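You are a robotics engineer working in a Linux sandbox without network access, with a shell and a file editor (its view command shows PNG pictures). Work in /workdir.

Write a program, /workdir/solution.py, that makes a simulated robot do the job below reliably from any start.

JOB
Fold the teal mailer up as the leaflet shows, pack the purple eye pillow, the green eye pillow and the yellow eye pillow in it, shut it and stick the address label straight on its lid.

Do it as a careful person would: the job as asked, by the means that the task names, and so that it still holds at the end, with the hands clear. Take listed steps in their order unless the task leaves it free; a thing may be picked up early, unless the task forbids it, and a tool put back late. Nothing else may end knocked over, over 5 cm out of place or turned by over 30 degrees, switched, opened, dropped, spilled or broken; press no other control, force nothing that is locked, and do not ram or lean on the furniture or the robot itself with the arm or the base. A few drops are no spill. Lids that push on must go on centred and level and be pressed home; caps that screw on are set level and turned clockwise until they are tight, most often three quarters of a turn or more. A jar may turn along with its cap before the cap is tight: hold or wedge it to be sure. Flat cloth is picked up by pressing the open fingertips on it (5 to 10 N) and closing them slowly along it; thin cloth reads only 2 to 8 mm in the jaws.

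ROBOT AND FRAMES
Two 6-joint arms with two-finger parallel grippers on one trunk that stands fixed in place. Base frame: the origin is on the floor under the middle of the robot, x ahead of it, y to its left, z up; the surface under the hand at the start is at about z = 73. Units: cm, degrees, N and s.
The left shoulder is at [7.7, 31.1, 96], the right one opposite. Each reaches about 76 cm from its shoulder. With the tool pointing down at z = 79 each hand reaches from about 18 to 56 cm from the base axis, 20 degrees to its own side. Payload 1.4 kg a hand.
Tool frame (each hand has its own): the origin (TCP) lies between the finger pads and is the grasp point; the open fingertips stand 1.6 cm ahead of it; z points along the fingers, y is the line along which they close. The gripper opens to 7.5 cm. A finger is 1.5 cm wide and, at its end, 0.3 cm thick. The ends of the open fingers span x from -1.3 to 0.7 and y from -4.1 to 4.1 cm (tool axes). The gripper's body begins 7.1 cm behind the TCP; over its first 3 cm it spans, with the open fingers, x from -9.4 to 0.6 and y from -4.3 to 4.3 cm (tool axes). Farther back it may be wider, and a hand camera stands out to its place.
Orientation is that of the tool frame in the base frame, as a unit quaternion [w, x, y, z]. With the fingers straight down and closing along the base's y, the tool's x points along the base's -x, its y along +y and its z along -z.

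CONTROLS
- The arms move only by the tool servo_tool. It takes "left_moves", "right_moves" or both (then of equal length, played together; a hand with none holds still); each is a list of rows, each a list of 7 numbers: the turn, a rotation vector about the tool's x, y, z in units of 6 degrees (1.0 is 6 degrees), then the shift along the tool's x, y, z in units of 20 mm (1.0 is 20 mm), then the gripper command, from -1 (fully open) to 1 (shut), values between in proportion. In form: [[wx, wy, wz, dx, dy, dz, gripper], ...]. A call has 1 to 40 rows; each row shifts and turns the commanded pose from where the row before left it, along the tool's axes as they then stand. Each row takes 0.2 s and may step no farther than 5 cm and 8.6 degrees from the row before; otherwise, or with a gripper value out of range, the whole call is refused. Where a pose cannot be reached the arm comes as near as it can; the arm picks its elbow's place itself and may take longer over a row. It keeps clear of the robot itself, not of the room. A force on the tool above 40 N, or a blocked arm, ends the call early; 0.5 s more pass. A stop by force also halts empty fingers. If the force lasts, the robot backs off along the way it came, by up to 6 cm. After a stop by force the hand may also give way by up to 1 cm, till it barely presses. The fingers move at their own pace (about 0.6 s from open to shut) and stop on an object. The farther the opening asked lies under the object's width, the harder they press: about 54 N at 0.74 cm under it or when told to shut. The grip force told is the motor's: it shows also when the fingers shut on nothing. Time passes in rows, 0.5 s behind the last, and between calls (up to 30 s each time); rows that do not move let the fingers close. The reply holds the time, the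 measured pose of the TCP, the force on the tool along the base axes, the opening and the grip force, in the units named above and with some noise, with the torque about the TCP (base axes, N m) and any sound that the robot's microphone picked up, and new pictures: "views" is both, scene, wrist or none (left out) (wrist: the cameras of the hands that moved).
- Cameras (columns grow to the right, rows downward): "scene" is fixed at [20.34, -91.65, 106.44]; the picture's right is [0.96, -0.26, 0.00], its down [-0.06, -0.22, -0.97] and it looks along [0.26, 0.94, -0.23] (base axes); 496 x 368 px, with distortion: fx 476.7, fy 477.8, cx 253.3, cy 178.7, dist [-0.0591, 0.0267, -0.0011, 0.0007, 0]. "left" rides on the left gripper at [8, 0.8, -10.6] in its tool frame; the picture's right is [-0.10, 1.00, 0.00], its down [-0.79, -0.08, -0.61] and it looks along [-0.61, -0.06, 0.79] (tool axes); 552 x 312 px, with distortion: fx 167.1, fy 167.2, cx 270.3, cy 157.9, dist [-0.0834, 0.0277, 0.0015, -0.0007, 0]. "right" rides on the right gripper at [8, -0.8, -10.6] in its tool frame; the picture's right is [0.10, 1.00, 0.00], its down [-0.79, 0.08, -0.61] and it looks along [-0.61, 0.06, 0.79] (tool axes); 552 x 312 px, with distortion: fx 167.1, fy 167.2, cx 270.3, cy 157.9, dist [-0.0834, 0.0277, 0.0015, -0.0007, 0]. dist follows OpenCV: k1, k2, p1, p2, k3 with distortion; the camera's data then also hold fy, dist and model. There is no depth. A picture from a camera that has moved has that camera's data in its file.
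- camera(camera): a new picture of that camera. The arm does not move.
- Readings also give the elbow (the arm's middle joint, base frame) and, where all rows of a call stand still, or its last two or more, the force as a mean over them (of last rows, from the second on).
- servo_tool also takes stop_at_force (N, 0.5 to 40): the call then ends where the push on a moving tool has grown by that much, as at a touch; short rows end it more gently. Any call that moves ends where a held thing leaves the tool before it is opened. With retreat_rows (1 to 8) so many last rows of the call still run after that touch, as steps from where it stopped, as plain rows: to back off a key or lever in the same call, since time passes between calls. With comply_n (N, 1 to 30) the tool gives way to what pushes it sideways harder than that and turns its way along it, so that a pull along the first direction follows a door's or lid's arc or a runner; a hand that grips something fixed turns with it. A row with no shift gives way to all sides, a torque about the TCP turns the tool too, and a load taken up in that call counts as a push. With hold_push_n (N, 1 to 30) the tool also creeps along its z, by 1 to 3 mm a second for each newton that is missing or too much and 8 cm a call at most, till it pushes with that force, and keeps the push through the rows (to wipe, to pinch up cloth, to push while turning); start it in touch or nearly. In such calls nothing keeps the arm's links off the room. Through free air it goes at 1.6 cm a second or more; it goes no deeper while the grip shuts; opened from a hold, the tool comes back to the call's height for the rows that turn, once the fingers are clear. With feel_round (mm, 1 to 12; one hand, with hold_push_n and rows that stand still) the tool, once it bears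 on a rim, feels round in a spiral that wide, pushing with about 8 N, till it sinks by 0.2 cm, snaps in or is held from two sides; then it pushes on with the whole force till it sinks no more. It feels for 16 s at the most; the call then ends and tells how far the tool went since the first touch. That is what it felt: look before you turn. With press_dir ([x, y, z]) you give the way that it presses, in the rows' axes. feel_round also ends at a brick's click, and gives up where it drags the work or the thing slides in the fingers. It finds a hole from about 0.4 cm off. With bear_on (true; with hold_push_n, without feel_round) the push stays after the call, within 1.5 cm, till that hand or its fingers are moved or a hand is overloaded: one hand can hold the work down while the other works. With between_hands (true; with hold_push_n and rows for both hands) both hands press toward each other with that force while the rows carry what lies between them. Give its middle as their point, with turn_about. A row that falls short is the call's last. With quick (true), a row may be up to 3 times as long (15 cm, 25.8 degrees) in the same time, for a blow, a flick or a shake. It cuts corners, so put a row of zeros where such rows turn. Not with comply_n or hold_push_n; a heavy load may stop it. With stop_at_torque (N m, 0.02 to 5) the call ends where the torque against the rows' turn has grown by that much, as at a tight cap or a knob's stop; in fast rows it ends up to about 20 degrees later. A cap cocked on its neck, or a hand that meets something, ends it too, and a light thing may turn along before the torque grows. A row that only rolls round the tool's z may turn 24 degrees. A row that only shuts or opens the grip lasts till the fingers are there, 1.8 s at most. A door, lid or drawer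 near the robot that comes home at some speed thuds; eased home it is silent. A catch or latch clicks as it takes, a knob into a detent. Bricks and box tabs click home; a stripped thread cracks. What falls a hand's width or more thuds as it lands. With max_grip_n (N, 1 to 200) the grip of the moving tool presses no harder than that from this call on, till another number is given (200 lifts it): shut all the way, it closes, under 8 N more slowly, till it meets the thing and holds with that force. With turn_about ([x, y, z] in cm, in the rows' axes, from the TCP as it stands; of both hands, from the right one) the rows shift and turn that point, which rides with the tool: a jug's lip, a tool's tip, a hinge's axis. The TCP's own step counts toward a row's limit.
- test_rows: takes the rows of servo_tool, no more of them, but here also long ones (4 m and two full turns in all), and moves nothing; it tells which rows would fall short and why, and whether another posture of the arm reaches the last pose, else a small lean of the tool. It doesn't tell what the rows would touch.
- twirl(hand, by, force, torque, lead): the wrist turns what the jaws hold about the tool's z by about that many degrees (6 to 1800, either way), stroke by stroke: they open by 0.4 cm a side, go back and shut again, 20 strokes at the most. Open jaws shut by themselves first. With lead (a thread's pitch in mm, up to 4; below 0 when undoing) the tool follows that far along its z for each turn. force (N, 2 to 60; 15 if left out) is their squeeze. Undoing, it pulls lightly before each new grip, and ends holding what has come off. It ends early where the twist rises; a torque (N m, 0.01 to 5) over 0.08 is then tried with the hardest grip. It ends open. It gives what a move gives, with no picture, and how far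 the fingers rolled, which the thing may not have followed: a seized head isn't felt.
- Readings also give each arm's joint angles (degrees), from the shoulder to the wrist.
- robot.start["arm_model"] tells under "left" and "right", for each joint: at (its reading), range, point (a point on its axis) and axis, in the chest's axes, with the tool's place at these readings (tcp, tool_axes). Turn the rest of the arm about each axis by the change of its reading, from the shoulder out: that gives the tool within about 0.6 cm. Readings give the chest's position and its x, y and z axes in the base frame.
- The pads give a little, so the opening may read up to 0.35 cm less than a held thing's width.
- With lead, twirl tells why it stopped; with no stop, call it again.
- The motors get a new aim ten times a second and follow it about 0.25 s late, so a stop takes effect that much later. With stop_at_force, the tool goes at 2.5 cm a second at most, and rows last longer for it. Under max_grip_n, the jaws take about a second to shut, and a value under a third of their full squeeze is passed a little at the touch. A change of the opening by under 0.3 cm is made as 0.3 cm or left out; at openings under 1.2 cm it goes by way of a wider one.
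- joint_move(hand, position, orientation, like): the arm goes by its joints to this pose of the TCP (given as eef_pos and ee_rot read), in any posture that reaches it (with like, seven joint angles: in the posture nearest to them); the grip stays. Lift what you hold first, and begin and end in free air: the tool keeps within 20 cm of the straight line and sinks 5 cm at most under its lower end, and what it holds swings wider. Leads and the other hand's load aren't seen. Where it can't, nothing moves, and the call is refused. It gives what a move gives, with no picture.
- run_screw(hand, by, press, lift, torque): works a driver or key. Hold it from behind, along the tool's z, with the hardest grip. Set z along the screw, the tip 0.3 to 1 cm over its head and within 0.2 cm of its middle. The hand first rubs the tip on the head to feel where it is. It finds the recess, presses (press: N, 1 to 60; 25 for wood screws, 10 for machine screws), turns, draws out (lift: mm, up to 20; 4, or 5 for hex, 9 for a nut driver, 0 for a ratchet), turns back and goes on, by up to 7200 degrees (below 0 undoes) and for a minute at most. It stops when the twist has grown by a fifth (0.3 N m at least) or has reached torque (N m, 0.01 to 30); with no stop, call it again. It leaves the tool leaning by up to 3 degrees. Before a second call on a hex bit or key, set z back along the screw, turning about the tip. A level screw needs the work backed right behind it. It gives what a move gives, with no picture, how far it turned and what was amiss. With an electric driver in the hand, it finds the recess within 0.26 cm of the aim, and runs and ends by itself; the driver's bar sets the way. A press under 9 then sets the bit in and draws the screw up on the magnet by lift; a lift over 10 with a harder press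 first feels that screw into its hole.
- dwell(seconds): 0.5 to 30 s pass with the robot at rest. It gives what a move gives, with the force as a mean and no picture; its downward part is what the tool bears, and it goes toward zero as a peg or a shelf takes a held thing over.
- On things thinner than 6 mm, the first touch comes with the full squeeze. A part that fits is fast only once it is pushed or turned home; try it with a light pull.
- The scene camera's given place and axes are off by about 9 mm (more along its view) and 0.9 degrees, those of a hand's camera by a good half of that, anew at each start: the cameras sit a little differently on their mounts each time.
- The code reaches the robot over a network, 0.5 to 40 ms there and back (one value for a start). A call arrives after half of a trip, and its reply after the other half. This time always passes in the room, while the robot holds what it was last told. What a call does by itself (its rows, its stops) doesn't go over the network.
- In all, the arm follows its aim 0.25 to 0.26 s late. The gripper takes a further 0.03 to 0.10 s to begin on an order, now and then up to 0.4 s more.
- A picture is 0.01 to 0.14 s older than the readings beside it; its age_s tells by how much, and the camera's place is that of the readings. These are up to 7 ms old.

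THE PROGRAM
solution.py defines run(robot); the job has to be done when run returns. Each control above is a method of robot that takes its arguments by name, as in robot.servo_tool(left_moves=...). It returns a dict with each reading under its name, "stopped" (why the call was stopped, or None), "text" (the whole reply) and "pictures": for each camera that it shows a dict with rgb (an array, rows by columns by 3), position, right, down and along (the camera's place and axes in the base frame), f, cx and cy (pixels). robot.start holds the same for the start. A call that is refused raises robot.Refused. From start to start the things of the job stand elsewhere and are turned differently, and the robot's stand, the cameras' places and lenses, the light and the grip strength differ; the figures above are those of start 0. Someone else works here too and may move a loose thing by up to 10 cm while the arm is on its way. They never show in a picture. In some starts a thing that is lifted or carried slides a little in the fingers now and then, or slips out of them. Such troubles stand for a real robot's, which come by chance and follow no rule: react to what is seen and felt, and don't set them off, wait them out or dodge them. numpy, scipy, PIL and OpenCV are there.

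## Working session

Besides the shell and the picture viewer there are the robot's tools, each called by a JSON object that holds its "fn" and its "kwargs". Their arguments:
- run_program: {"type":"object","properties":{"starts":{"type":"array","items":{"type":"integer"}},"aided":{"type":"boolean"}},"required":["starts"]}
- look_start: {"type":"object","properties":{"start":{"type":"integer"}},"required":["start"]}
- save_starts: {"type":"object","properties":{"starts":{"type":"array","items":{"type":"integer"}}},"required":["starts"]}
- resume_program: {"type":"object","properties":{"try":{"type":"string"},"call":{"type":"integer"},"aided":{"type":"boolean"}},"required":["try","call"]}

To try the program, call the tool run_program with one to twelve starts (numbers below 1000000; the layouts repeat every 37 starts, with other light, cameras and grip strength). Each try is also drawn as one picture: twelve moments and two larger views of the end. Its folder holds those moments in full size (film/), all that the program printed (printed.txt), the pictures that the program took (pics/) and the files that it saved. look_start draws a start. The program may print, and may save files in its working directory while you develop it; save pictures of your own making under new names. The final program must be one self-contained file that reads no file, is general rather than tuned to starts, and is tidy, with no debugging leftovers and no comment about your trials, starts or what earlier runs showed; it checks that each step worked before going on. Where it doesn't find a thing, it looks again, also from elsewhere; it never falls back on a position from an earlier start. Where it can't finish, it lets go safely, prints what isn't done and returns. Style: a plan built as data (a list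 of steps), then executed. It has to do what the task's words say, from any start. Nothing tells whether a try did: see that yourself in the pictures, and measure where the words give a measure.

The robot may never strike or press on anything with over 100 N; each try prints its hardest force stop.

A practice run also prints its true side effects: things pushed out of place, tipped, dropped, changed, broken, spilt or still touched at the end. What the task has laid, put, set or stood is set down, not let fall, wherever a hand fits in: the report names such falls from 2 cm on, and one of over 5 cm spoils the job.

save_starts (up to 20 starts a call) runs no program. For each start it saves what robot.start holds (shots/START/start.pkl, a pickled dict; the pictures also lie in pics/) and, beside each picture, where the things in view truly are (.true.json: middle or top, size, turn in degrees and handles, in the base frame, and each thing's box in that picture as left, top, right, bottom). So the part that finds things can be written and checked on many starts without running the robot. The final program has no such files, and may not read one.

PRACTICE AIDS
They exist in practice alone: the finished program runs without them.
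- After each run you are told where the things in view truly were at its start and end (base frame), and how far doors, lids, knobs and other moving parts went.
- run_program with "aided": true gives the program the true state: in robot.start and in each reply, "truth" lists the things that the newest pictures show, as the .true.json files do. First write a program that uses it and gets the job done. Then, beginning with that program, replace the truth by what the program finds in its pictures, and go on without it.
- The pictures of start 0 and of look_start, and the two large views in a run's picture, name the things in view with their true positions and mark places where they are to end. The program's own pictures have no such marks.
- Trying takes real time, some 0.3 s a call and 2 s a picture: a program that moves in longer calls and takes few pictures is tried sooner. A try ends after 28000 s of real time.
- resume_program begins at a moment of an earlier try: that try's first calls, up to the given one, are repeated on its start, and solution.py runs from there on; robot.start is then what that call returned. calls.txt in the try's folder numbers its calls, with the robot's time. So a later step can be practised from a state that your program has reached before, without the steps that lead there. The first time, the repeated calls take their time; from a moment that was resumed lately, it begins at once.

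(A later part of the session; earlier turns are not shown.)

```bash
cd /workdir; cat src/7b_moves.py
```

```text
# ---------------------------------------------------------------- getting about

def hover(way, up):
    """Above a waypoint, with the fingers nearer to plumb."""
    return way.slack(up * EZ, R=from_rotvec(.4 * np.cross(way.R[:, 2], -EZ)) @ way.R)


def home(h):
    return Way(vec(31, 33 * SIDE[h], 93), DOWN)


class Worker:
    """Moves the hands round the things on the table and keeps track of the card."""

    def __init__(self, robot):
        self.driver = Driver(robot)
        self.eyes, self.arm, self.way = Eyes(self.driver), self.driver.arm, self.driver.way
        self.card, self.unsure, self.rivals = None, {}, []
        self.blocks, self.sites, self.held, self.edge = {}, {}, {}, 0

    def move(self, h, *ways, **options):
        self.driver.move({h: list(ways)}, **options)

    def room(self, h, Q, opening, card, fingers):
        """Room to spare at each posture."""
        other = self.arm[OTHER[h]].balls(self.driver.aim[OTHER[h]], self.way[OTHER[h]].o)
        return np.min(list(clearance(self.arm[h].balls(Q, opening), other, card, self.blocks, fingers).values()), 0)

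    def rooms(self, h, ways, card=None, fingers=False, elbow=0):
        """Room to spare at each waypoint, counting that of the joints too, and the least bend asked of the elbow."""
        Q = self.arm[h].solve(np.array([w.point() for w in ways]), np.array([w.R for w in ways]))
        pressing = Q + [self.arm[h].sag(q, way, 1) for q, way in zip(Q, ways)]
        return np.min([self.room(h, Q, ways[0].o or 0, card, fingers), (Arm.margin(Q) - 4) / 3, (Q[:, 2] - elbow) / 6,
                       clearance(self.arm[h].balls(pressing, 0))['shelf'] + 1.2], 0)

    def choose(self, h, make, *choices, **obstacles):
        """The first choice for which the waypoints that `make` gives have room, or else the roomiest; and its room."""
        options = sorted(itertools.product(*map(enumerate, choices)), key=lambda o: sum(rank for rank, _ in o))
        options = [[value for _, value in option] for option in options]
        rooms = self.rooms(h, [way for option in options for way in make(*option)], **obstacles)
        rooms = np.minimum(rooms.reshape(len(options), -1).min(1), .2)
        return options[rooms.argmax()], rooms.max()

    def route(self, h, goal, opening):
        """Postures that lead to the goal round the card, the other things and the other arm."""
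        arm, start, card = self.arm[h], self.driver.aim[h], self.card and self.card.raised()

        def room(Q):
            tips = arm.balls(Q, opening)[0][..., 2].min(-1) - TABLE - 1
            return np.minimum(self.room(h, Q, opening, card, fingers=True), tips)

        def lack(vias):
            stops = [start, *vias, goal]
            Q = np.vstack([np.linspace(a, b, int(np.abs(b - a).max() / 3) + 2) for a, b in zip(stops, stops[1:])])
            away = norm(arm.true(Q)[0][:, None] - places)
            return (np.minimum((at_ends - .3 + .2 * away).min(1), 1.5) - room(Q)).max()

        at_ends, places = room(np.array([start, goal])), arm.true(np.array([start, goal]))[0]
        random, best = np.random.default_rng(0), (lack([]), [])
        for i in range(240):
            if best[0] <= 0:
                break
            vias = []
            for t in [random.uniform(.2, .8)] if i % 2 else (.1, .9):
                p, R = arm.true(start + t * (goal - start))
                aside = vec(-4, 3 * SIDE[h], 6) + 5 * random.normal(size=3)
                vias.append(arm.solve(p + aside * min(.4 + i / 30, 1.5), R))
            if arm.margin(np.array(vias)).min() > 3:
                best = min(best, (lack(vias), vias), key=lambda found: found[0])
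        if best[0] > 2.5:
            raise Trouble(f'no free way for the {h} hand')
        return best[1]

    def go(self, h, way):
        """Travel through free air."""
        self.driver.set_offset(h, ZERO)
        vias = self.route(h, self.arm[h].joints(way), max(way.o or 0, self.way[h].o))
        vias = [Way(*self.arm[h].true(q), way.o, joint=True) for q in vias]
        self.move(h, *vias, way.but(joint=True), speed=24, turn=42)

    def lift(self, h, shift):
        self.move(h, self.way[h].slack(), self.way[h].slack(shift), speed=14)

    def home(self, *hands):
        for h in hands:
            self.go(h, home(h))

    def accept(self, h):
        """Let a hand that has taken hold of something stay where it has got to."""
        way = self.way[h]
        self.move(h, way.but((self.driver.point(h, way.at) - way.p) * (1, 1, 0)))

    def require(self, condition, trouble):
        if not condition:
            raise Trouble(trouble)

    def gap(self, h, expected):
        """The opening of a hand."""
        return self.driver.opening(h)

    def require_grip(self, h, what, thickness=.3, tolerance=.2):
        self.require(abs(self.gap(h, thickness) - thickness) < tolerance, f'the {h} hand does not hold the {what}')

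    def require_bent(self, name, low, high=180):
        angle = self.card.angle[name]
        self.require(low <= angle <= high, f'the {name} panel stands at {angle:.0f} degrees')

    def let_go(self, h):
        """Open a hand a little and draw it back along its fingers, or upwards if there is no room for that."""
        way = self.way[h].slack()
        self.move(h, way)
        if self.driver.opening(h) < 2.5:
            way = way.but(o=2.5)
            self.move(h, way, hold=2, grip=200)
        (up, back), _ = self.choose(h, lambda up, back: [way.but(back * unit(up * EZ - way.R[:, 2]))],
                                    (0, 1, 4), (8, 5))
        self.move(h, way.but(back * unit(up * EZ - way.R[:, 2])), speed=8)

    def free_hands(self):
        """Take the hands off the card, however they hold it."""
        for h in sorted(HANDS, key=lambda h: norm(self.way[h].F)):
            near = cKDTree(self.card.cloud()).query(self.driver.point(h, tip()))[0] < 5 if self.card else False
            if near and h not in self.held:
                self.let_go(h)

    def give_up(self):
        """Let go of everything and take the hands away, as far as that can be done."""
        self.held.clear()
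        for action in (self.free_hands, *(lambda h=h: self.go(h, home(h).but(o=3)) for h in HANDS)):
            with contextlib.suppress(Trouble, self.driver.robot.Refused):
                action()

    def recover(self):
        self.free_hands()
        if self.held:
            self.home(LEFT)
        elif self.card:
            self.unsure = {name: 12 for name in self.unsure}
            self.inspect(*HANDS)

    def expect(self, angles, doubt=10, *rivals):
        """The next look starts from these angles, and also from any rivals."""
        self.card, self.rivals = self.card.copy(angles=angles), self.rivals + list(rivals)
        self.unsure.update(dict.fromkeys(angles, doubt))

    def views(self, *cameras):
        return [self.eyes.view(self.eyes.shoot(camera)) for camera in cameras]

    def look(self, *hands, aim=None, places=()):
        """Fit the card to new pictures; tells whether it was seen. The hand `aim` learns how far off it stands."""
        views = self.views(*hands, SCENE)
        guesses = [self.card, *(self.card.copy(angles=angles) for angles in self.rivals), *map(self.card.copy, places)]
        fit = track(guesses, views, self.unsure)
        if fit.matched < 30 or fit.share < .5:
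            return False
        self.card = self.card.copy(fit.card.place(), {name: fit.card.angle[name] for name in self.unsure})
        self.rivals = []
        self.unsure = {name: 3 if name in ('front', 'back', 'lid') else min(fit.doubt[name], 6) for name in self.unsure}
        if aim:
            error, eye = fit.errors[hands.index(aim)], views[hands.index(aim)].p
            offset = error[:3] + np.cross(np.radians(error[3:]), self.driver.point(aim, tip()) - eye)
            self.driver.set_offset(aim, np.clip(offset, -.5, .5))
        return True

    def approach(self, h, make):
        """Go to the waypoint that `make` gives and look at the card; follow it if it has been moved."""
        for _ in range(3):
            before = make()
            self.go(h, before)
            if not self.look(h, aim=h):
                self.inspect(h)
                self.go(h, make())
                return
            if norm(make().p - before.p) < 1.5:
                return

    def see_card(self, h):
        if not self.look(h):
            self.inspect(h)

    def inspect(self, *hands):
        """Look at the card from one place after another until it is seen."""
        for u, v, z, tilt, lean in ((-9, 19, 15, -20, 20), (-12, 10, 20, -25, 5), (0, 27, 20, 0, 35)):
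            for h in hands:
                place = np.maximum(self.card.at(u, SIDE[h] * v, z), (29, -50, 0))
                self.go(h, Way(place, self.card.ori(tilt, SIDE[h] * lean)))
            if self.look(*hands):
                return
        raise Trouble('the mailer is not in sight')
```

```bash
cd /workdir; cat src/8b_fold.py
```

```text
# ---------------------------------------------------------------- folding the tray

class Folder(Surveyor):
    """Folds the walls. A step that finds its work done already returns at once."""

    def __init__(self, robot):
        super().__init__(robot)
        self.clicks_before, self.back_aim = {}, 89.5

    def bent(self, name, angle):
        return self.card.angle[name] >= angle

    def check(self, h, angles, *least, doubt=10):
        """Look whether the creases rest at about these angles, and at least at those given after them."""
        self.expect(angles, doubt, {name: self.card.angle[name] for name in angles})
        self.see_card(h)
        for name, low in zip(angles, least):
            self.require_bent(name, low)

    def lies_at(self, part, slack=1):
        return (np.abs(self.sites[part] - self.card.place()) < slack * vec(1.5, 1.5, 4)).all()

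    def shift(self, h, part):
        """Slide the card, which the hand holds, to the site for a part of the work."""
        if self.lies_at(part):
            return
        moved, way = self.card.copy(self.sites[part]), self.way[h]
        goal = way.turned(self.card.centre, rot(EZ, moved.yaw - self.card.yaw)).but(moved.centre - self.card.centre)
        self.move(h, goal, speed=5, turn=12)
        self.card = moved

    def slide(self, h, part, force):
        """Ease the pressure on the card, shift it and press it down again."""
        self.move(h, self.way[h].but(F=-EZ))
        self.shift(h, part)
        self.move(h, self.way[h].but(F=-force * EZ))

    def hold_down(self, u, v, tilts, force):
        def make():
            inward = max(self.edge + 1.5 - self.card.at(u, v)[0], 0)
            ways = [pin(self.card, u + inward, v, *tilts, roll) for roll in (0, 5, 10, 15, 20)]
            return self.choose(RIGHT, lambda way: [way.but(F=-force * EZ)], ways)[0][0]

        self.approach(RIGHT, lambda: make().but(11 * EZ))
        way = make()
        self.move(RIGHT, way.but(1.2 * EZ), way.but(.6 * EZ), way, way.but(F=-force * EZ), speed=15)

    def pinch_up(self, h, way, length, turn):
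        """Pinch a flat panel between its crease and its edge and roll the hand; False if the edge slips off."""
        def standing(p, o):
            return way.but(p=p, at=vec(way.at[0], np.sign(way.at[1]) * (o / 2 + .15), way.at[2]))

        out = unit(way.R[:, 1] * (1, 1, 0)) * -np.sign(way.at[1])
        axis, p = np.cross(out, EZ), way.p + out * (way.o - length - .6)
        self.move(h, way.but(2 * EZ), way.but(EZ), speed=15)
        self.driver.settle(h, .2)
        self.move(h, way, way.but(F=-13 * EZ, T=-.3 * axis), speed=4, hold=1)
        self.move(h, standing(p, length - .1).but(o=0, F=-13 * EZ, T=-.3 * axis), hold=8, grip=8)
        held = self.gap(h, length - .2)
        p = self.driver.point(h, standing(p, held).at)
        for a, give in ((14, .8), (turn, 1.5)):
            if self.gap(h, held) > max(held - give, length - 1.5):
                self.move(h, standing(p, held).but(R=rot(axis, a) @ way.R, o=0, F=-14 * EZ), turn=20)
        if self.gap(h, held) < max(held, length - .5) - 1.5:
            self.lift(h, 2 * EZ)
            self.move(h, way.but(5 * EZ), grip=200)
            return False
        self.driver.wait(3)
        way = standing(p - .3 * out, 7.5).but(o=7.5, F=-4 * EZ)
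        self.move(h, way.but(R=self.way[h].R), hold=1, grip=200)
        self.move(h, way, way.but(F=-12 * EZ))
        self.lift(h, 8 * EZ)
        return True

    def prise(self, name, u, v, length, tilts, turn, enough):
        """Raise a panel on the left so far that a finger gets under it."""
        def make(tilt):
            return flat_pinch(self.card, u, v, length, self.card.ori(tilt), min(7.5, length + 1.3))

        def pressed(tilt):
            return [rolled(self.card, make(tilt), a).but(F=-14 * EZ) for a in (0, turn)]

        for _ in range(5):
            if self.bent(name, enough):
                return
            (tilt,), _ = self.choose(LEFT, pressed, tilts)
            self.approach(LEFT, lambda: make(tilt).but(9 * EZ))
            raised = self.pinch_up(LEFT, make(tilt), length, turn)
            self.check(LEFT, {name: .55 * turn - 6 if raised else self.card.angle[name]}, doubt=6)
        self.require_bent(name, enough)

    def lay_straight(self):
        """Press on the flat card with both hands and draw it to its site."""
        def make(card, h, u, v, tilt):
            return pin(card, u, SIDE[h] * v, tilt, SIDE[h] * 10)

        def stroke(h, *place):
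            start, end = (make(card, h, *place) for card in (self.card, there))
            force = 12 * ((end.p - start.p) / max(norm(end.p - start.p), 2) * .55 - EZ)
            return [start.but(2 * EZ), start, start.but(F=-12 * EZ), start.but(F=force), end.but(F=force),
                    end.but(F=-6 * EZ), end, end.but(9 * EZ)]

        def stops(h, *place):
            return [way.but(x * EX) for way in stroke(h, *place)[3:5] for x in (0, 2.5)]

        there = self.card.copy(self.sites['flat'])
        for _ in range(4):
            if self.lies_at('flat'):
                return
            places = {h: self.choose(h, lambda *place: stops(h, *place), (0, -4, 4, 9), (14, 8), (-15, -30, 0, 12))[0]
                      for h in HANDS}
            self.go(LEFT, make(self.card, LEFT, *places[LEFT]).but(9 * EZ))
            self.approach(RIGHT, lambda: make(self.card, RIGHT, *places[RIGHT]).but(9 * EZ))
            ways = {h: stroke(h, *places[h]) for h in HANDS}
            self.driver.move({h: ways[h][:1] for h in HANDS}, speed=15)
            self.driver.move({h: ways[h][1:-1] for h in HANDS}, speed=5, turn=12)
            self.driver.move({h: ways[h][-1:] for h in HANDS}, speed=15)
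            before, self.card = self.card.place(), there
            if not self.look(*HANDS, places=np.linspace(before, there.place(), 4)[:3]):
                self.inspect(*HANDS)
        self.require(self.lies_at('flat', 2), 'the mailer does not follow the hands')

    def onto_lid(self):
        self.approach(LEFT, lambda: round_lid(self.card, self.card.angle['back'])[0])
        self.move(LEFT, *round_lid(self.card, self.card.angle['back']))

    def off_lid(self, a):
        far, near = round_lid(self.card, a)
        self.move(LEFT, near, hold=1)
        self.move(LEFT, far)

    def raise_back(self):
        """Get under the left wing and lift the lid, and the back wall with it, right over."""
        self.hold_down(-3.4, -8.4, (-10, -50), 20)
        self.approach(LEFT, lambda: under_wing(self.card, 16.7).but(9 * EZ))
        self.move(LEFT, under_wing(self.card, 16.7), under_wing(self.card, 11), speed=6)
        self.move(LEFT, under_lid(self.card, 8), hold=3)
        self.move(LEFT, *(under_lid(self.card, a) for a in (16, 25, 35, 45, 55)), speed=6)
        over = [under_lid(self.card, a) for a in range(66, 147, 10)]
        self.move(LEFT, *over[:None if self.rooms(LEFT, over[-1:])[0] > -1.2 else -1], speed=8)
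        self.move(LEFT, *(under_lid(self.card, a, 70) for a in (115, 100, 85, 70)), speed=8)
        self.off_lid(68)
        self.lift(RIGHT, 11 * EZ)
        self.check(LEFT, {'back': 69, 'lid': 0, 'left wing': 15}, 45)

    def crease_back(self):
        """Press the back wall nearly flat, so that it springs back to nearly upright."""
        self.hold_down(-5.2, -14.8, (5, -35), 22)
        a = min(self.card.angle['back'] - 10, 65)
        self.go(LEFT, behind_wall(self.card, a, 180, out=8))
        self.move(LEFT, behind_wall(self.card, a, 180), *(behind_wall(self.card, a, 72) for a in range(70, 141, 10)),
                  speed=8)
        for a, push in ((148, 5), (152, 11), (156, 16)):
            self.move(LEFT, behind_wall(self.card, a, 0, push), speed=4, hold=2)
        self.move(LEFT, *(behind_wall(self.card, a, 90) for a in (145, 132, 119, 106, 93, 80, 72)),
                  behind_wall(self.card, 72, 180, out=8), speed=9)
        self.lift(RIGHT, 11 * EZ)
        self.expect({'left back ear': -12, 'right back ear': -12, 'right wing': -4}, 6)
        self.check(LEFT, {'back': 80}, 72, doubt=6)

    def carry_by_lid(self):
        self.onto_lid()
        a = self.card.angle['back']
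        way = under_lid(self.card, a, 180, 0, 0)
        self.move(LEFT, way.but(o=2.5, at=tip(.9)))
        self.move(LEFT, way, hold=2, grip=200)
        self.require_grip(LEFT, 'lid')
        self.shift(LEFT, 'front')
        self.require_grip(LEFT, 'lid')
        self.off_lid(a)
        self.check(LEFT, {'back': a}, 65, doubt=4)

    def over_front(self):
        """The right hand's rear finger comes to stand on the base, with the other one before the front wall."""
        self.approach(RIGHT, lambda: wall_clamp(self.card, 7.5, 0, -5.9).but(11 * EZ))
        way = wall_clamp(self.card, 7.5, 0, -5.9)
        self.move(RIGHT, way.but(4.5 * EZ), way.but(EZ), way, way.but(F=-11 * EZ), speed=14)

    def raise_front(self):
        """Lift the front wall by its left ear, and hand it over to the right hand."""
        self.prise('left front ear', -9.5, 10.5, 6.02, (0, -10), 40, 9)
        self.go(LEFT, ear_handle(self.card, 0, 2.2, 5).but(7 * EZ))
        self.hold_down(.5, -6, (-22, -25), 21)
        self.look(LEFT, aim=LEFT)
        self.move(LEFT, *(ear_handle(self.card, 0, 2.2, out).but(.5 * EZ) for out in (5, 0)))
        self.move(LEFT, ear_handle(self.card, 0), hold=4, grip=15)
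        self.require_grip(LEFT, 'front ear')
        self.expect({'front': 35, 'left front ear': 28}, 8)
        self.move(LEFT, *(ear_handle(self.card, a) for a in range(10, 71, 10)), speed=5)
        self.driver.wait(3)
        self.move(LEFT, ear_handle(self.card, 35).slack())
        self.lift(RIGHT, 11 * EZ)
        self.over_front()
        self.require_grip(LEFT, 'front ear')
        self.move(LEFT, *(ear_handle(self.card, a) for a in (46, 58, 70)), speed=6)
        self.move(RIGHT, wall_clamp(self.card, 3.2, 11), hold=2)
        self.move(LEFT, ear_handle(self.card, 68, 3), ear_handle(self.card, 68, 3, 5).but(1.5 * EZ), grip=200)
        self.move(LEFT, hover(self.way[LEFT], 7), speed=14)
        self.expect({'left front ear': 16}, 6)

    def clamp_front(self):
        """Shut the right hand on the front wall: it comes upright between the fingers."""
        if self.bent('front', 25):
            self.over_front()
        else:
            self.raise_front()
        self.move(RIGHT, *(wall_clamp(self.card, o) for o in np.arange(self.way[RIGHT].o - .4, 1.8, -.4)),
                  wall_clamp(self.card, 0, 11, -6.65), hold=4, grip=200)
        self.move(RIGHT, self.way[RIGHT].but(F=-17 * EZ))
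        self.require_grip(RIGHT, 'front wall')
        self.accept(RIGHT)
        self.expect({'front': 87}, 4)

    def fold_ear(self, h, wall):
        """Push an ear right over, so that it springs back to about a right angle."""
        name, back = f'{h} {wall} ear', wall == 'back'
        for _ in range(3):
            if self.bent(name, 76):
                return
            start = -26 if self.card.angle[name] < 50 else 5
            self.approach(h, lambda: hover(beside_ear(self.card, h, wall, start), 6 if back else 3))
            angles = start, *np.linspace(start + 16, 165 if back else 152, 13)
            self.move(h, beside_ear(self.card, h, wall, start), *(behind_ear(self.card, h, wall, a) for a in angles),
                      speed=7, hold=3)
            self.lift(h, self.card.towards(-1.5 if back else 1.5, 0, 7))
            self.expect({name: 84})
            self.see_card(h)
        self.require_bent(name, 68)

    def tap_back(self):
        """Freshen the back wall's crease."""
        self.onto_lid()
        self.move(LEFT, *(under_lid(self.card, a, 75, 6, 0) for a in (88, 100, 85)))
        self.off_lid(79)
        self.check(LEFT, {'back': 78}, 66, doubt=6)

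    def draw_down(self, level):
        """Lower the left hand, against friction, until its fingertips are at this level; gives where they are."""
        for _ in range(8):
            high = self.driver.point(LEFT, tip())[2] - level
            if high < .07:
                break
            self.move(LEFT, self.way[LEFT].but(-min(high, .3) * EZ), speed=1, hold=1)
        return self.driver.point(LEFT, tip())

    def hold_ears(self):
        """Pinch the tips of both left ears and draw them down: that holds both walls just short of upright.

        The side wall catches on a back wall that is drawn too far, and on the ears of one that is not drawn far enough.
        """
        def over():
            return ear_tips(self.card, self.card.angle['back'], 5).but(self.card.towards(-2, .5, 9))

        self.approach(LEFT, over)
        card, a = self.card, min(self.card.angle['back'], 87)
        way = ear_tips(card, a, 5).but(card.towards(0, .5))
        self.move(LEFT, way.but(card.towards(-1, 0, 4)), way)
        self.driver.settle(LEFT, .2)
        self.move(LEFT, ear_tips(card, a, 1.3), hold=2)
        self.move(LEFT, ear_tips(card, a), hold=6, grip=8)
        level = self.driver.point(LEFT, tip())[2] - .105 * (self.back_aim - a)
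        self.move(LEFT, *(ear_tips(card, b, 0, 1.5) for b in np.linspace(a, self.back_aim - 5, 4)[1:]), speed=3, hold=1)
        reached = self.draw_down(level)
        self.move(LEFT, self.way[LEFT].but(), hold=2, grip=200)
        self.require_grip(LEFT, 'ears', .4, .3)
        self.move(RIGHT, self.way[RIGHT].slack(o=3), hold=2)
        self.lift(RIGHT, 10 * EZ)
        self.move(LEFT, self.way[LEFT].slack(p=vec(*self.way[LEFT].p[:2], reached[2] + .5)))
        self.shift(LEFT, RIGHT)
        self.move(LEFT, self.way[LEFT].but(-.3 * EZ, F=-12 * EZ))
        self.expect({'left back ear': 90, 'left front ear': 90}, 5, {'front': 55})
        self.check(RIGHT, {'front': 87, 'back': 87}, 74, doubt=5)
        self.back_aim -= .6 * np.clip(self.card.angle['back'] - 88, -5, 5)
        self.require_bent('back', 83.8, 90.7)

    def clear_wing(self, h):
        """Bend a wing, and the lid with it, a little backwards: else the side wall catches on its edge."""
        if self.bent(f'{h} outer', 20):
            return
        way = before_wing(self.card, h, 3)
        self.go(h, way.but(self.card.towards(-2, SIDE[h], 2)))
        self.move(h, way, before_wing(self.card, h, 11.2), speed=7, hold=2)
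        self.move(h, way)
        self.expect({f'{h} wing': -3, 'lid': -6}, 4)

    def roll_side(self, h):
        """Roll a side wall up, over the ears and down inside. The other hand tips the tray if the wall lies flat."""
        def over():
            return hover(under_side(self.card, h, 25.7), 9)

        g = OTHER[h]
        self.approach(h, over)
        if not self.lies_at(h, 1.5):
            self.slide(g, h, 12)
            self.approach(h, over)
        card, held = self.card, self.way[g]
        flat = card.on(f'{h} inner', 0, SIDE[h] * 24.3)[2] < TABLE + 4
        ways, tipped = rolls(card, h, flat), held.turned(card.at(0, SIDE[g] * 10.8), rot(card.towards(SIDE[h], 0), 7))
        if flat:
            self.move(g, held.but(F=-3 * EZ), tipped.but(F=-3 * EZ), turn=15)
        self.move(h, *(under_side(card, h, v) for v in ((25.7, 22.6) if flat else (23, 20.5))))
        self.driver.move({g: [held.but(F=-3 * EZ) if flat else held, held], h: ways[:2]}, turn=15)
        self.move(h, *ways[2:6], speed=8)
        self.move(h, *ways[6:], speed=5)
        self.expect({f'{h} outer': 47, f'{h} top': 45, f'{h} inner': 40}, 15)

    def shut_side(self, h):
        """Shut the fingers on the double wall. If its tabs catch on the base, it is lifted a little."""
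        def closing(o, z):
            return Way(self.card.at(1.9, SIDE[h] * 11, z), self.card.ori(-44), o, tip(SIDE[h] * o / 2))

        self.move(h, closing(2.6, 3.2), closing(1.7, 3.5), closing(0, 3.8).but(self.card.towards(0, -.5 * SIDE[h])),
                  hold=4, grip=35, speed=2)
        if 1.1 < self.gap(h, .9) < 2.3:
            self.move(h, self.way[h].but(.7 * EZ), hold=4, grip=200)
        self.require_grip(h, 'side wall', 1.1, .5)

    def press_side(self, h, ease, force):
        """Squeeze the wall, so that its tabs stand over their slots, lean on it and ease the grip till they sink."""
        palm = palm_on_side(self.card, h, 1.4)
        self.move(h, palm.but(.3 * EZ), speed=4, hold=1)
        self.move(h, self.way[h].but(o=0), hold=4, grip=200)
        self.require_grip(h, 'side wall', 1.1, .5)
        self.move(h, palm.but(o=0, F=-force * EZ), hold=1)
        self.move(h, self.way[h].but(o=self.gap(h, .85) - ease), hold=4)
        self.move(h, self.way[h].but(o=1.4, F=-14 * EZ), hold=3)

    def latch_side(self, h):
        self.move(h, self.way[h].slack(o=1.4), hold=2)
        for ease, force in ((.08, 18), (.07, 18), (.11, 21), (.07, 21), (.14, 21)):
            if not self.locked(h):
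                with contextlib.suppress(Trouble):
                    self.press_side(h, ease, force)

    def lock_side(self, h):
        self.clicks_before.setdefault(h, self.driver.clicks)
        for _ in range(3):
            self.roll_side(h)
            with contextlib.suppress(Trouble):
                self.shut_side(h)
                self.latch_side(h)
            self.move(h, self.way[h].slack(.8 * EZ))
            self.move(h, self.way[h].but(o=max(self.driver.opening(h), 2.5)), hold=2, grip=200)
            if self.locked(h):
                return self.expect(ROLLED[h], 2)
            self.off_side(h)
        raise Trouble(f'the {h} side wall does not lock')

    def seat_side(self, h):
        """Press a wall that has clicked right down."""
        palm = palm_on_side(self.card, h, 1.4)
        self.move(h, palm.but(.3 * EZ), palm, palm.but(F=-16 * EZ), speed=4, hold=3)

    def locked(self, h):
        return self.driver.clicks > self.clicks_before.get(h, np.inf)

    def grip_side(self, u, z, tilt):
        """The right hand, which stands round the right wall, takes hold of it."""
        way = side_grip(self.card, RIGHT, u, z, tilt, 2.6)
        self.move(RIGHT, way.but(EZ), way)
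        self.move(RIGHT, way.but(o=0), hold=3, grip=200)
        self.require_grip(RIGHT, 'side wall', .95, .35)

    def slide_tray(self, part, force):
        self.slide(RIGHT, part, force)
        self.require_grip(RIGHT, 'side wall', .95, .35)

    def take_tray(self, part, u, z, tilt, force):
        """Slide the tray to a site by its right wall, and keep it pressed to the table there."""
        self.approach(RIGHT, lambda: side_grip(self.card, RIGHT, u, 3, tilt, 2.6).but(self.card.towards(-2, 0, 7)))
        self.grip_side(u, z, tilt)
        self.slide_tray(part, force)

    def off_side(self, h):
        way, o = self.way[h].slack(), min(self.driver.opening(h) + 2, 7.5)
        self.move(h, way)
        self.move(h, way.but(o=o), hold=1, grip=200)
        self.move(h, way.but(self.card.towards(-4, 0, 9), o=o), speed=14)
```

```bash
cd /workdir; cat src/8c_finish.py src/9_plan.py
```

```text
# ---------------------------------------------------------------- packing, shutting and labelling

class Job(Folder):
    def __init__(self, robot):
        super().__init__(robot)
        self.packed, self.labelled = [], False

    def pack(self, colour):
        """Lay a pillow on top of those in the tray, by way of a handier place if need be."""
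        for _ in range(4):
            if colour in self.packed:
                return
            self.inspect(LEFT)
            if self.transfer(colour, [stacked(self.card, len(self.packed))], 20):
                self.see_pillow(colour)
                u, v, _ = (self.blocks[colour].centre - self.card.centre) @ self.card.axes()
                self.require(abs(u) < 4 and abs(v) < 5, f'the {colour} pillow is not in the tray')
                self.packed.append(colour)
                del self.blocks[colour]
                return
            spots = [spot for _, spot in self.parking(colour, balls_round(self.card.cloud(), 6))]
            self.transfer(colour, spots[:12:2], 55) or self.drag(colour)
        raise Trouble(f'the {colour} pillow cannot be gripped')

    def fold_tuck(self):
        if self.bent('tuck', 40):
            return
        self.approach(LEFT, lambda: tuck_grip(self.card, 0, 3, 12))
        a = max(self.card.angle['tuck'], 0)
        self.move(LEFT, tuck_grip(self.card, a, 3, 12), tuck_grip(self.card, a, 3))
        self.driver.settle(LEFT, .2)
        self.move(LEFT, tuck_grip(self.card, a).slack(), hold=4, grip=200)
        self.require_grip(LEFT, 'tuck flap')
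        self.move(LEFT, *(tuck_grip(self.card, b) for b in np.linspace(a, 104, 8)[1:]), turn=25, hold=2)
        self.move(LEFT, tuck_grip(self.card, 85), tuck_grip(self.card, 70), tuck_grip(self.card, 52).slack())
        self.move(LEFT, tuck_grip(self.card, 52, 2.5), tuck_grip(self.card, 52, 2.5, 13))
        self.check(LEFT, {'tuck': 51}, 38, doubt=6)

    def start_wing(self, h):
        """Bend a wing so far that a finger can go on to push it from outside."""
        name = f'{h} wing'
        if self.bent(name, 30):
            return
        self.approach(h, lambda: wing_grip(self.card, h, max(self.card.angle[name], 3), 3.5, 17.5))
        a = max(self.card.angle[name], 3)
        self.move(h, wing_grip(self.card, h, a, 3.5))
        self.move(h, wing_grip(self.card, h, a).slack(), hold=4, grip=20)
        self.require_grip(h, 'wing')
        self.move(h, *(wing_grip(self.card, h, b) for b in np.linspace(15, 78, 5)), turn=25, hold=2)
        self.move(h, wing_grip(self.card, h, 37).slack())
        self.move(h, wing_grip(self.card, h, 37, 2.5), wing_grip(self.card, h, 37, 2.5, 17), grip=200)
        self.expect({name: 38}, 6)

    def fold_wing(self, h):
        """Push a wing flat against the lid and take both between the fingers, while the other hand bears the push."""
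        g, held = OTHER[h], self.way[OTHER[h]]
        self.approach(h, lambda: beside_lid(self.card, h, self.card.angle['lid'], 1.7, 16.5))
        ways = [behind_wing(self.card, h, a, 37) for a in (37, 48, 60, 75, 90, 105, 120, 135, 150, 160)]
        bearing = [held.but(F=held.F - way.F, T=held.T - np.cross(way.p - held.p, way.F) / 100) for way in ways]
        self.driver.move({h: ways, g: bearing}, speed=5)
        self.driver.move({h: lid_grip(self.card, h, 0, 0), g: held}, hold=4)
        self.move(h, lid_grip(self.card, h, 0, 1.6 * (h == LEFT)), grip=200)
        self.expect({f'{h} wing': 172, 'lid': 0}, 2)
        self.require_grip(h, 'lid and its wing', .75, .35)

    def off_wing(self, h, a, gap):
        self.move(h, beside_lid(self.card, h, a, 2.1, 6.7), hold=1)
        self.move(h, beside_lid(self.card, h, a, gap, 9.2), beside_lid(self.card, h, a, gap, 15), speed=5)
        self.expect({f'{h} wing': 98})

    def crease_lid(self):
        """Bend the lid forward, and slide the box to its last site on the way back."""
        self.move(LEFT, *(lid_grip(self.card, LEFT, a) for a in (0, 10, 20, 30, 45, 58)), turn=20, hold=2)
        self.require_grip(LEFT, 'lid and its wing', .75, .35)
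        self.card = self.card.copy(self.sites['shut'])
        self.move(LEFT, lid_grip(self.card, LEFT, 37, .3), lid_grip(self.card, LEFT, 29, 0), speed=6, turn=20)
        self.off_wing(LEFT, 29, 3.4)
        self.check(LEFT, {'lid': 28}, 18, doubt=5)

    def bend_tuck(self):
        """The right hand pinches the tuck flap towards the lid, against the left hand behind the box."""
        def together(*stages, speed):
            ways = [straddle(card, *stage) for stage in stages]
            stops = [stop.but(F=-card.towards(1, 0) * max(way.F @ card.towards(1, 0) - .3, 0)) for way in ways]
            self.driver.move({LEFT: stops, RIGHT: ways}, speed=speed)

        def over():
            return straddle(self.card, self.card.angle['lid'], self.card.angle['tuck'], 3.9, -20, 7.5).slack(3 * EZ)

        self.go(LEFT, backstop(self.card).but(self.card.towards(1.5, 0, 1)))
        self.approach(RIGHT, over)
        card, stop, a = self.card, backstop(self.card), self.card.angle['lid']
        self.move(LEFT, stop)
        self.move(RIGHT, over().but(-2.4 * EZ))
        for h in HANDS:
            self.driver.settle(h)
        together((max(a, 42), 56, 3.9, -20, 7.5), (max(a, 50), 62, 3.9, -20, 7.5), (55, 72, 3.8, -20, 7.5), speed=5)
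        together((56, 85, 3.7, -22), (56, 100, 3.6, -24), (56, 117, 3.5, -24), speed=4)
        self.driver.move({LEFT: stop, RIGHT: self.way[RIGHT].slack(F=-1.5 * EZ)}, hold=2)
        self.expect({'lid': 53, 'tuck': 114}, 6, {'lid': a, 'tuck': 52})

    def lower_lid(self):
        """Turn the pinched lid down until the tuck flap has gone in behind the front wall."""
        for _ in range(5):
            self.require(self.look(RIGHT), 'the mailer is not in sight')
            self.require_bent('tuck', 102, 140)
            a = self.card.angle['lid']
            if a >= 70:
                return
            step, way = min(74 - a, 12), self.way[RIGHT]
            self.move(RIGHT, way.turned(self.card.at(6.65, 0, 6.66), rot(self.card.towards(0, -1), step)), speed=4,
                      hold=2)
            self.expect({'lid': a + .8 * step, 'tuck': self.card.angle['tuck']}, 4)
        raise Trouble('the lid does not go down')

    def press_lid(self):
        """The front finger lets the tuck flap go and the rear one pushes the lid home."""
        card, way = self.card, self.way[RIGHT]
        side, hinge = -np.sign(way.at[1]), card.at(6.65, 0, 6.66)
        way = way.but(p=way.point(tip(side * way.o / 2)), o=6, at=tip(3 * side), F=-4 * EZ)
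        self.move(RIGHT, way, hold=2)
        for a, tilt, push in ((80, -22, 4), (90, -5, 5)):
            p = way.turned(hinge, rot(card.towards(0, -1), a - card.angle['lid'])).p
            self.move(RIGHT, way.but(p=p, R=straddle(card, a, 90, 3, tilt).R, F=-push * EZ), speed=4)
        self.move(RIGHT, self.way[RIGHT].but(F=-15 * EZ), hold=3)
        self.lift(RIGHT, 8 * EZ)
        self.lift(LEFT, card.towards(1, 3, 7))
        self.expect({'tuck': 90, 'left wing': 90, 'right wing': 90}, 3, {'lid': 50, 'tuck': 55})
        self.check(RIGHT, {'lid': 90}, 64, doubt=8)

    def press_home(self):
        self.approach(RIGHT, lambda: on_label(self.card, -5, -15).but(6 * EZ))
        way = on_label(self.card.copy(angles={'lid': 90}), -5, -15)
        self.move(RIGHT, way.but(F=-4 * EZ), way.but(F=-18 * EZ), speed=4, hold=3)
        self.lift(RIGHT, 9 * EZ)
        self.check(RIGHT, {'lid': 90}, 82, doubt=8)

    def see_label(self):
        """Look closely at the label on its feeder; tells whether it still lies where it was thought to."""
        before = self.blocks['label']
        now = find_label(self.views(RIGHT), before.centre, 15, on_feeder=True) or self.seek('label')
        self.blocks.update(label=now, feeder=feeder_under(now))
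        return norm(now.centre - before.centre) < 1.5 and abs(now.yaw - before.yaw) < 8

    def take_label(self):
        def make(hold):
            label = self.blocks['label']
            return [label_grip(label, hold, 3).but(label.R @ shift) for shift in (vec(-5, 0, 2), ZERO)]

        def margin(hold):
            ways = *make(hold), laying(self.card, hold, 33, 3), laying(self.card, hold, 6)
            return min(8, *(Arm.margin(self.arm[RIGHT].solve(way.point(), way.R)) for way in ways))

        if self.labelled or RIGHT in self.held:
            return
        for _ in range(4):
            hold = max(map(label_hold, (0, 15, -15, 30, -30)), key=margin)
            self.go(RIGHT, make(hold)[0])
            if self.see_label():
                break
        (far, way), label = make(hold), self.blocks['label']
        self.move(RIGHT, far.but(-2 * EZ), way)
        self.driver.settle(RIGHT)
        self.move(RIGHT, way.but(o=0), hold=4, grip=20)
        self.move(RIGHT, way.but(label.R @ vec(-.5, 0, 2), o=0), speed=3)
        self.move(RIGHT, way.but(label.R @ vec(-2, 0, 7), o=0), speed=6)
        self.held[RIGHT] = hold
        if not self.see_hold():
            self.go(RIGHT, far.but(3 * EZ, o=0))
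            left_over = find_label(self.views(RIGHT), label.centre, 5, on_feeder=True)
            if left_over and norm(left_over.centre - label.centre) < 2:
                del self.held[RIGHT]
                raise Trouble('the label has stayed on its feeder')

    def watch(self, point, axes):
        choice, _ = self.choose(LEFT, lambda *choice: [watching(point, axes, *choice)], (0, -8, -16, -24),
                                (0, -45, -90, 45, -135))
        self.go(LEFT, watching(point, axes, *choice))

    def see_hold(self):
        """Look how the label sits in the fingers, in which it may have slid; tells whether it was seen there."""
        self.go(RIGHT, showing(self.card))
        swing, along, across = self.held[RIGHT]
        p, R = self.driver.point(RIGHT, tip()), self.driver.pose(RIGHT)[1]
        axes = frame(-R[:, 1], x=R[:, 2]) @ rot(EY, 5)
        centre = p - axes @ rot(EZ, -swing) @ vec(along, across, 0)
        self.watch(centre, axes)
        label = find_label(self.views(LEFT), centre, 8, axes)
        seen = label and norm(label.centre - centre) < 4.5 and abs(label.yaw + swing) < 40
        if seen:
            self.held[RIGHT] = -label.yaw, *((p - label.centre) @ axes @ label.R)[:2]
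        return seen

    def lay_label(self):
        """The far end goes on first."""
        if self.labelled:
            return
        self.approach(RIGHT, lambda: laying(self.card, self.held[RIGHT], 33, 3))
        card, hold = self.card, self.held[RIGHT]
        self.move(RIGHT, laying(card, hold, 33, 1.5))
        self.driver.settle(RIGHT)
        self.labelled = True
        self.move(RIGHT, *(laying(card, hold, a) for a in (33, 25, 15, 6)), speed=3)

    def release_label(self):
        """The left hand pins the label while the right one lets go."""
        if RIGHT not in self.held:
            return
        with contextlib.suppress(Trouble):
            self.tap_label(2.8)
        card, opened = self.card, self.way[RIGHT].but(.5 * EZ, o=1.4)
        del self.held[RIGHT]
        self.move(RIGHT, opened, hold=2)
        (away,), _ = self.choose(RIGHT, lambda away: [opened.but(card.towards(*away))],
                                 ((-5, 0, .5), (-4.3, -1, 1), (-3.6, -2, 1.5), (-3, -3, 2)))
        self.move(RIGHT, opened.but(card.towards(*away)), speed=3, grip=200)
        self.lift(RIGHT, card.towards(-2, -8, 6))
        self.home(RIGHT)
        self.lift(LEFT, 2 * EZ)

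    def tap_label(self, u):
        tilts, _ = self.choose(LEFT, lambda *tilts: [on_label(self.card, u, *tilts)], (0, 15, -15), (20, 0, 40),
                               (-30, -60, -90, 60))
        way = on_label(self.card, u, *tilts)
        self.go(LEFT, way.but(3 * EZ))
        self.move(LEFT, way.but(EZ), way, way.but(F=-8 * EZ), speed=5)

    def press_label(self):
        for u in (0, -3):
            self.tap_label(u)
            self.lift(LEFT, 3 * EZ)

    def check_label(self):
        self.watch(on_lid(self.card, 0), self.card.axes())
        self.check(LEFT, {'lid': 90}, 82, doubt=4)
        label = find_label(self.views(LEFT), on_lid(self.card, 0), 10, self.card.axes())
        off = norm(label.centre - on_lid(self.card, 0)) if label else np.inf
        self.labelled = off < 5
        self.require(self.labelled, 'the label is not to be seen on the lid')
        self.require(abs(label.yaw) < 8 and off < 2.5, 'the label is askew')

# ---------------------------------------------------------------- the plan

# A stage has its steps and, afterwards, the steps that take the hands off. When a step fails, the hands let go, the
# card is looked at and the stage starts anew, unless the test in `done` tells that its work is done by then.
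Stage = collections.namedtuple('Stage', 'name steps afterwards done', defaults=([], None))
PLAN = [
    Stage('find the things', [('survey',), ('choose_sites',)]),
    Stage('clear the work place', [('clear_pillows',)], [('home', LEFT)]),
    Stage('lay the mailer straight', [('lay_straight',)]),
    Stage('raise the back wall', [('prise', 'left wing', 19.6, 9.7, 5.34, (-35, -45), 38, 11), ('raise_back',)],
          done=('bent', 'back', 45)),
    Stage('crease the back wall', [('crease_back',)]),
    Stage('slide the mailer back', [('carry_by_lid',)], [('home', RIGHT)]),
    Stage('fold the front and the right side',
          [('clamp_front',), ('fold_ear', LEFT, 'back'), ('fold_ear', LEFT, 'front'), ('tap_back',), ('hold_ears',),
           ('fold_ear', RIGHT, 'back'), ('fold_ear', RIGHT, 'front'), ('clear_wing', RIGHT), ('lock_side', RIGHT)],
          [('off_side', LEFT), ('home', LEFT), ('seat_side', RIGHT), ('off_side', RIGHT)], ('locked', RIGHT)),
    Stage('fold the left side',
          [('take_tray', LEFT, 1.5, 1, -38, 12), ('fold_ear', LEFT, 'back'), ('fold_ear', LEFT, 'front'),
           ('clear_wing', LEFT), ('lock_side', LEFT)],
          [('off_side', LEFT), ('home', LEFT), ('slide_tray', 'pack', 1), ('off_side', RIGHT), ('home', RIGHT)],
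          ('locked', LEFT)),
    *[Stage(f'pack the {colour} eye pillow', [('pack', colour)]) for colour in COLOURS],
    Stage('fold the flaps of the lid',
          [('home', LEFT), ('take_tray', 'lid', -1, 3, -42, 10), ('fold_tuck',), ('start_wing', LEFT),
           ('fold_wing', LEFT), ('off_side', RIGHT), ('start_wing', RIGHT), ('fold_wing', RIGHT),
           ('off_wing', RIGHT, 0, 2), ('crease_lid',)], done=('bent', 'lid', 18)),
    Stage('tuck the lid in', [('bend_tuck',), ('lower_lid',), ('press_lid',)], done=('bent', 'lid', 64)),
    Stage('press the lid home', [('press_home',)], [('home', LEFT)]),
    Stage('stick the label on',
          [('take_label',), ('lay_label',), ('release_label',), ('press_label',), ('check_label',)]),
    Stage('take the hands away', [('home', *HANDS)]),
]
ATTEMPTS = 4


def do_steps(job, steps):
    """Gives the trouble, if there is any."""
    try:
        for name, *arguments in steps:
            getattr(job, name)(*arguments)
    except (Trouble, job.driver.robot.Refused) as trouble:
        return trouble
    return None


def do_stage(job, stage):
    """Gives the last trouble if the stage has not worked in the end."""
    trouble = do_steps(job, stage.steps)
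    for _ in range(ATTEMPTS - 1):
        if not trouble:
            break
        trouble = do_steps(job, [('recover',)])
        if not trouble and stage.done and getattr(job, stage.done[0])(*stage.done[1:]):
            return None
        trouble = trouble or do_steps(job, stage.steps)
    return trouble or do_steps(job, stage.afterwards) and do_steps(job, [('recover',)])


def run(robot):
    job = Job(robot)
    for i, stage in enumerate(PLAN):
        trouble = do_stage(job, stage)
        if trouble:
            job.give_up()
            print(f'Could not {stage.name}: {trouble}. Not done: ' + ', '.join(rest.name for rest in PLAN[i:]) + '.')
            return
    print('The mailer is folded, packed, shut and labelled.')
```

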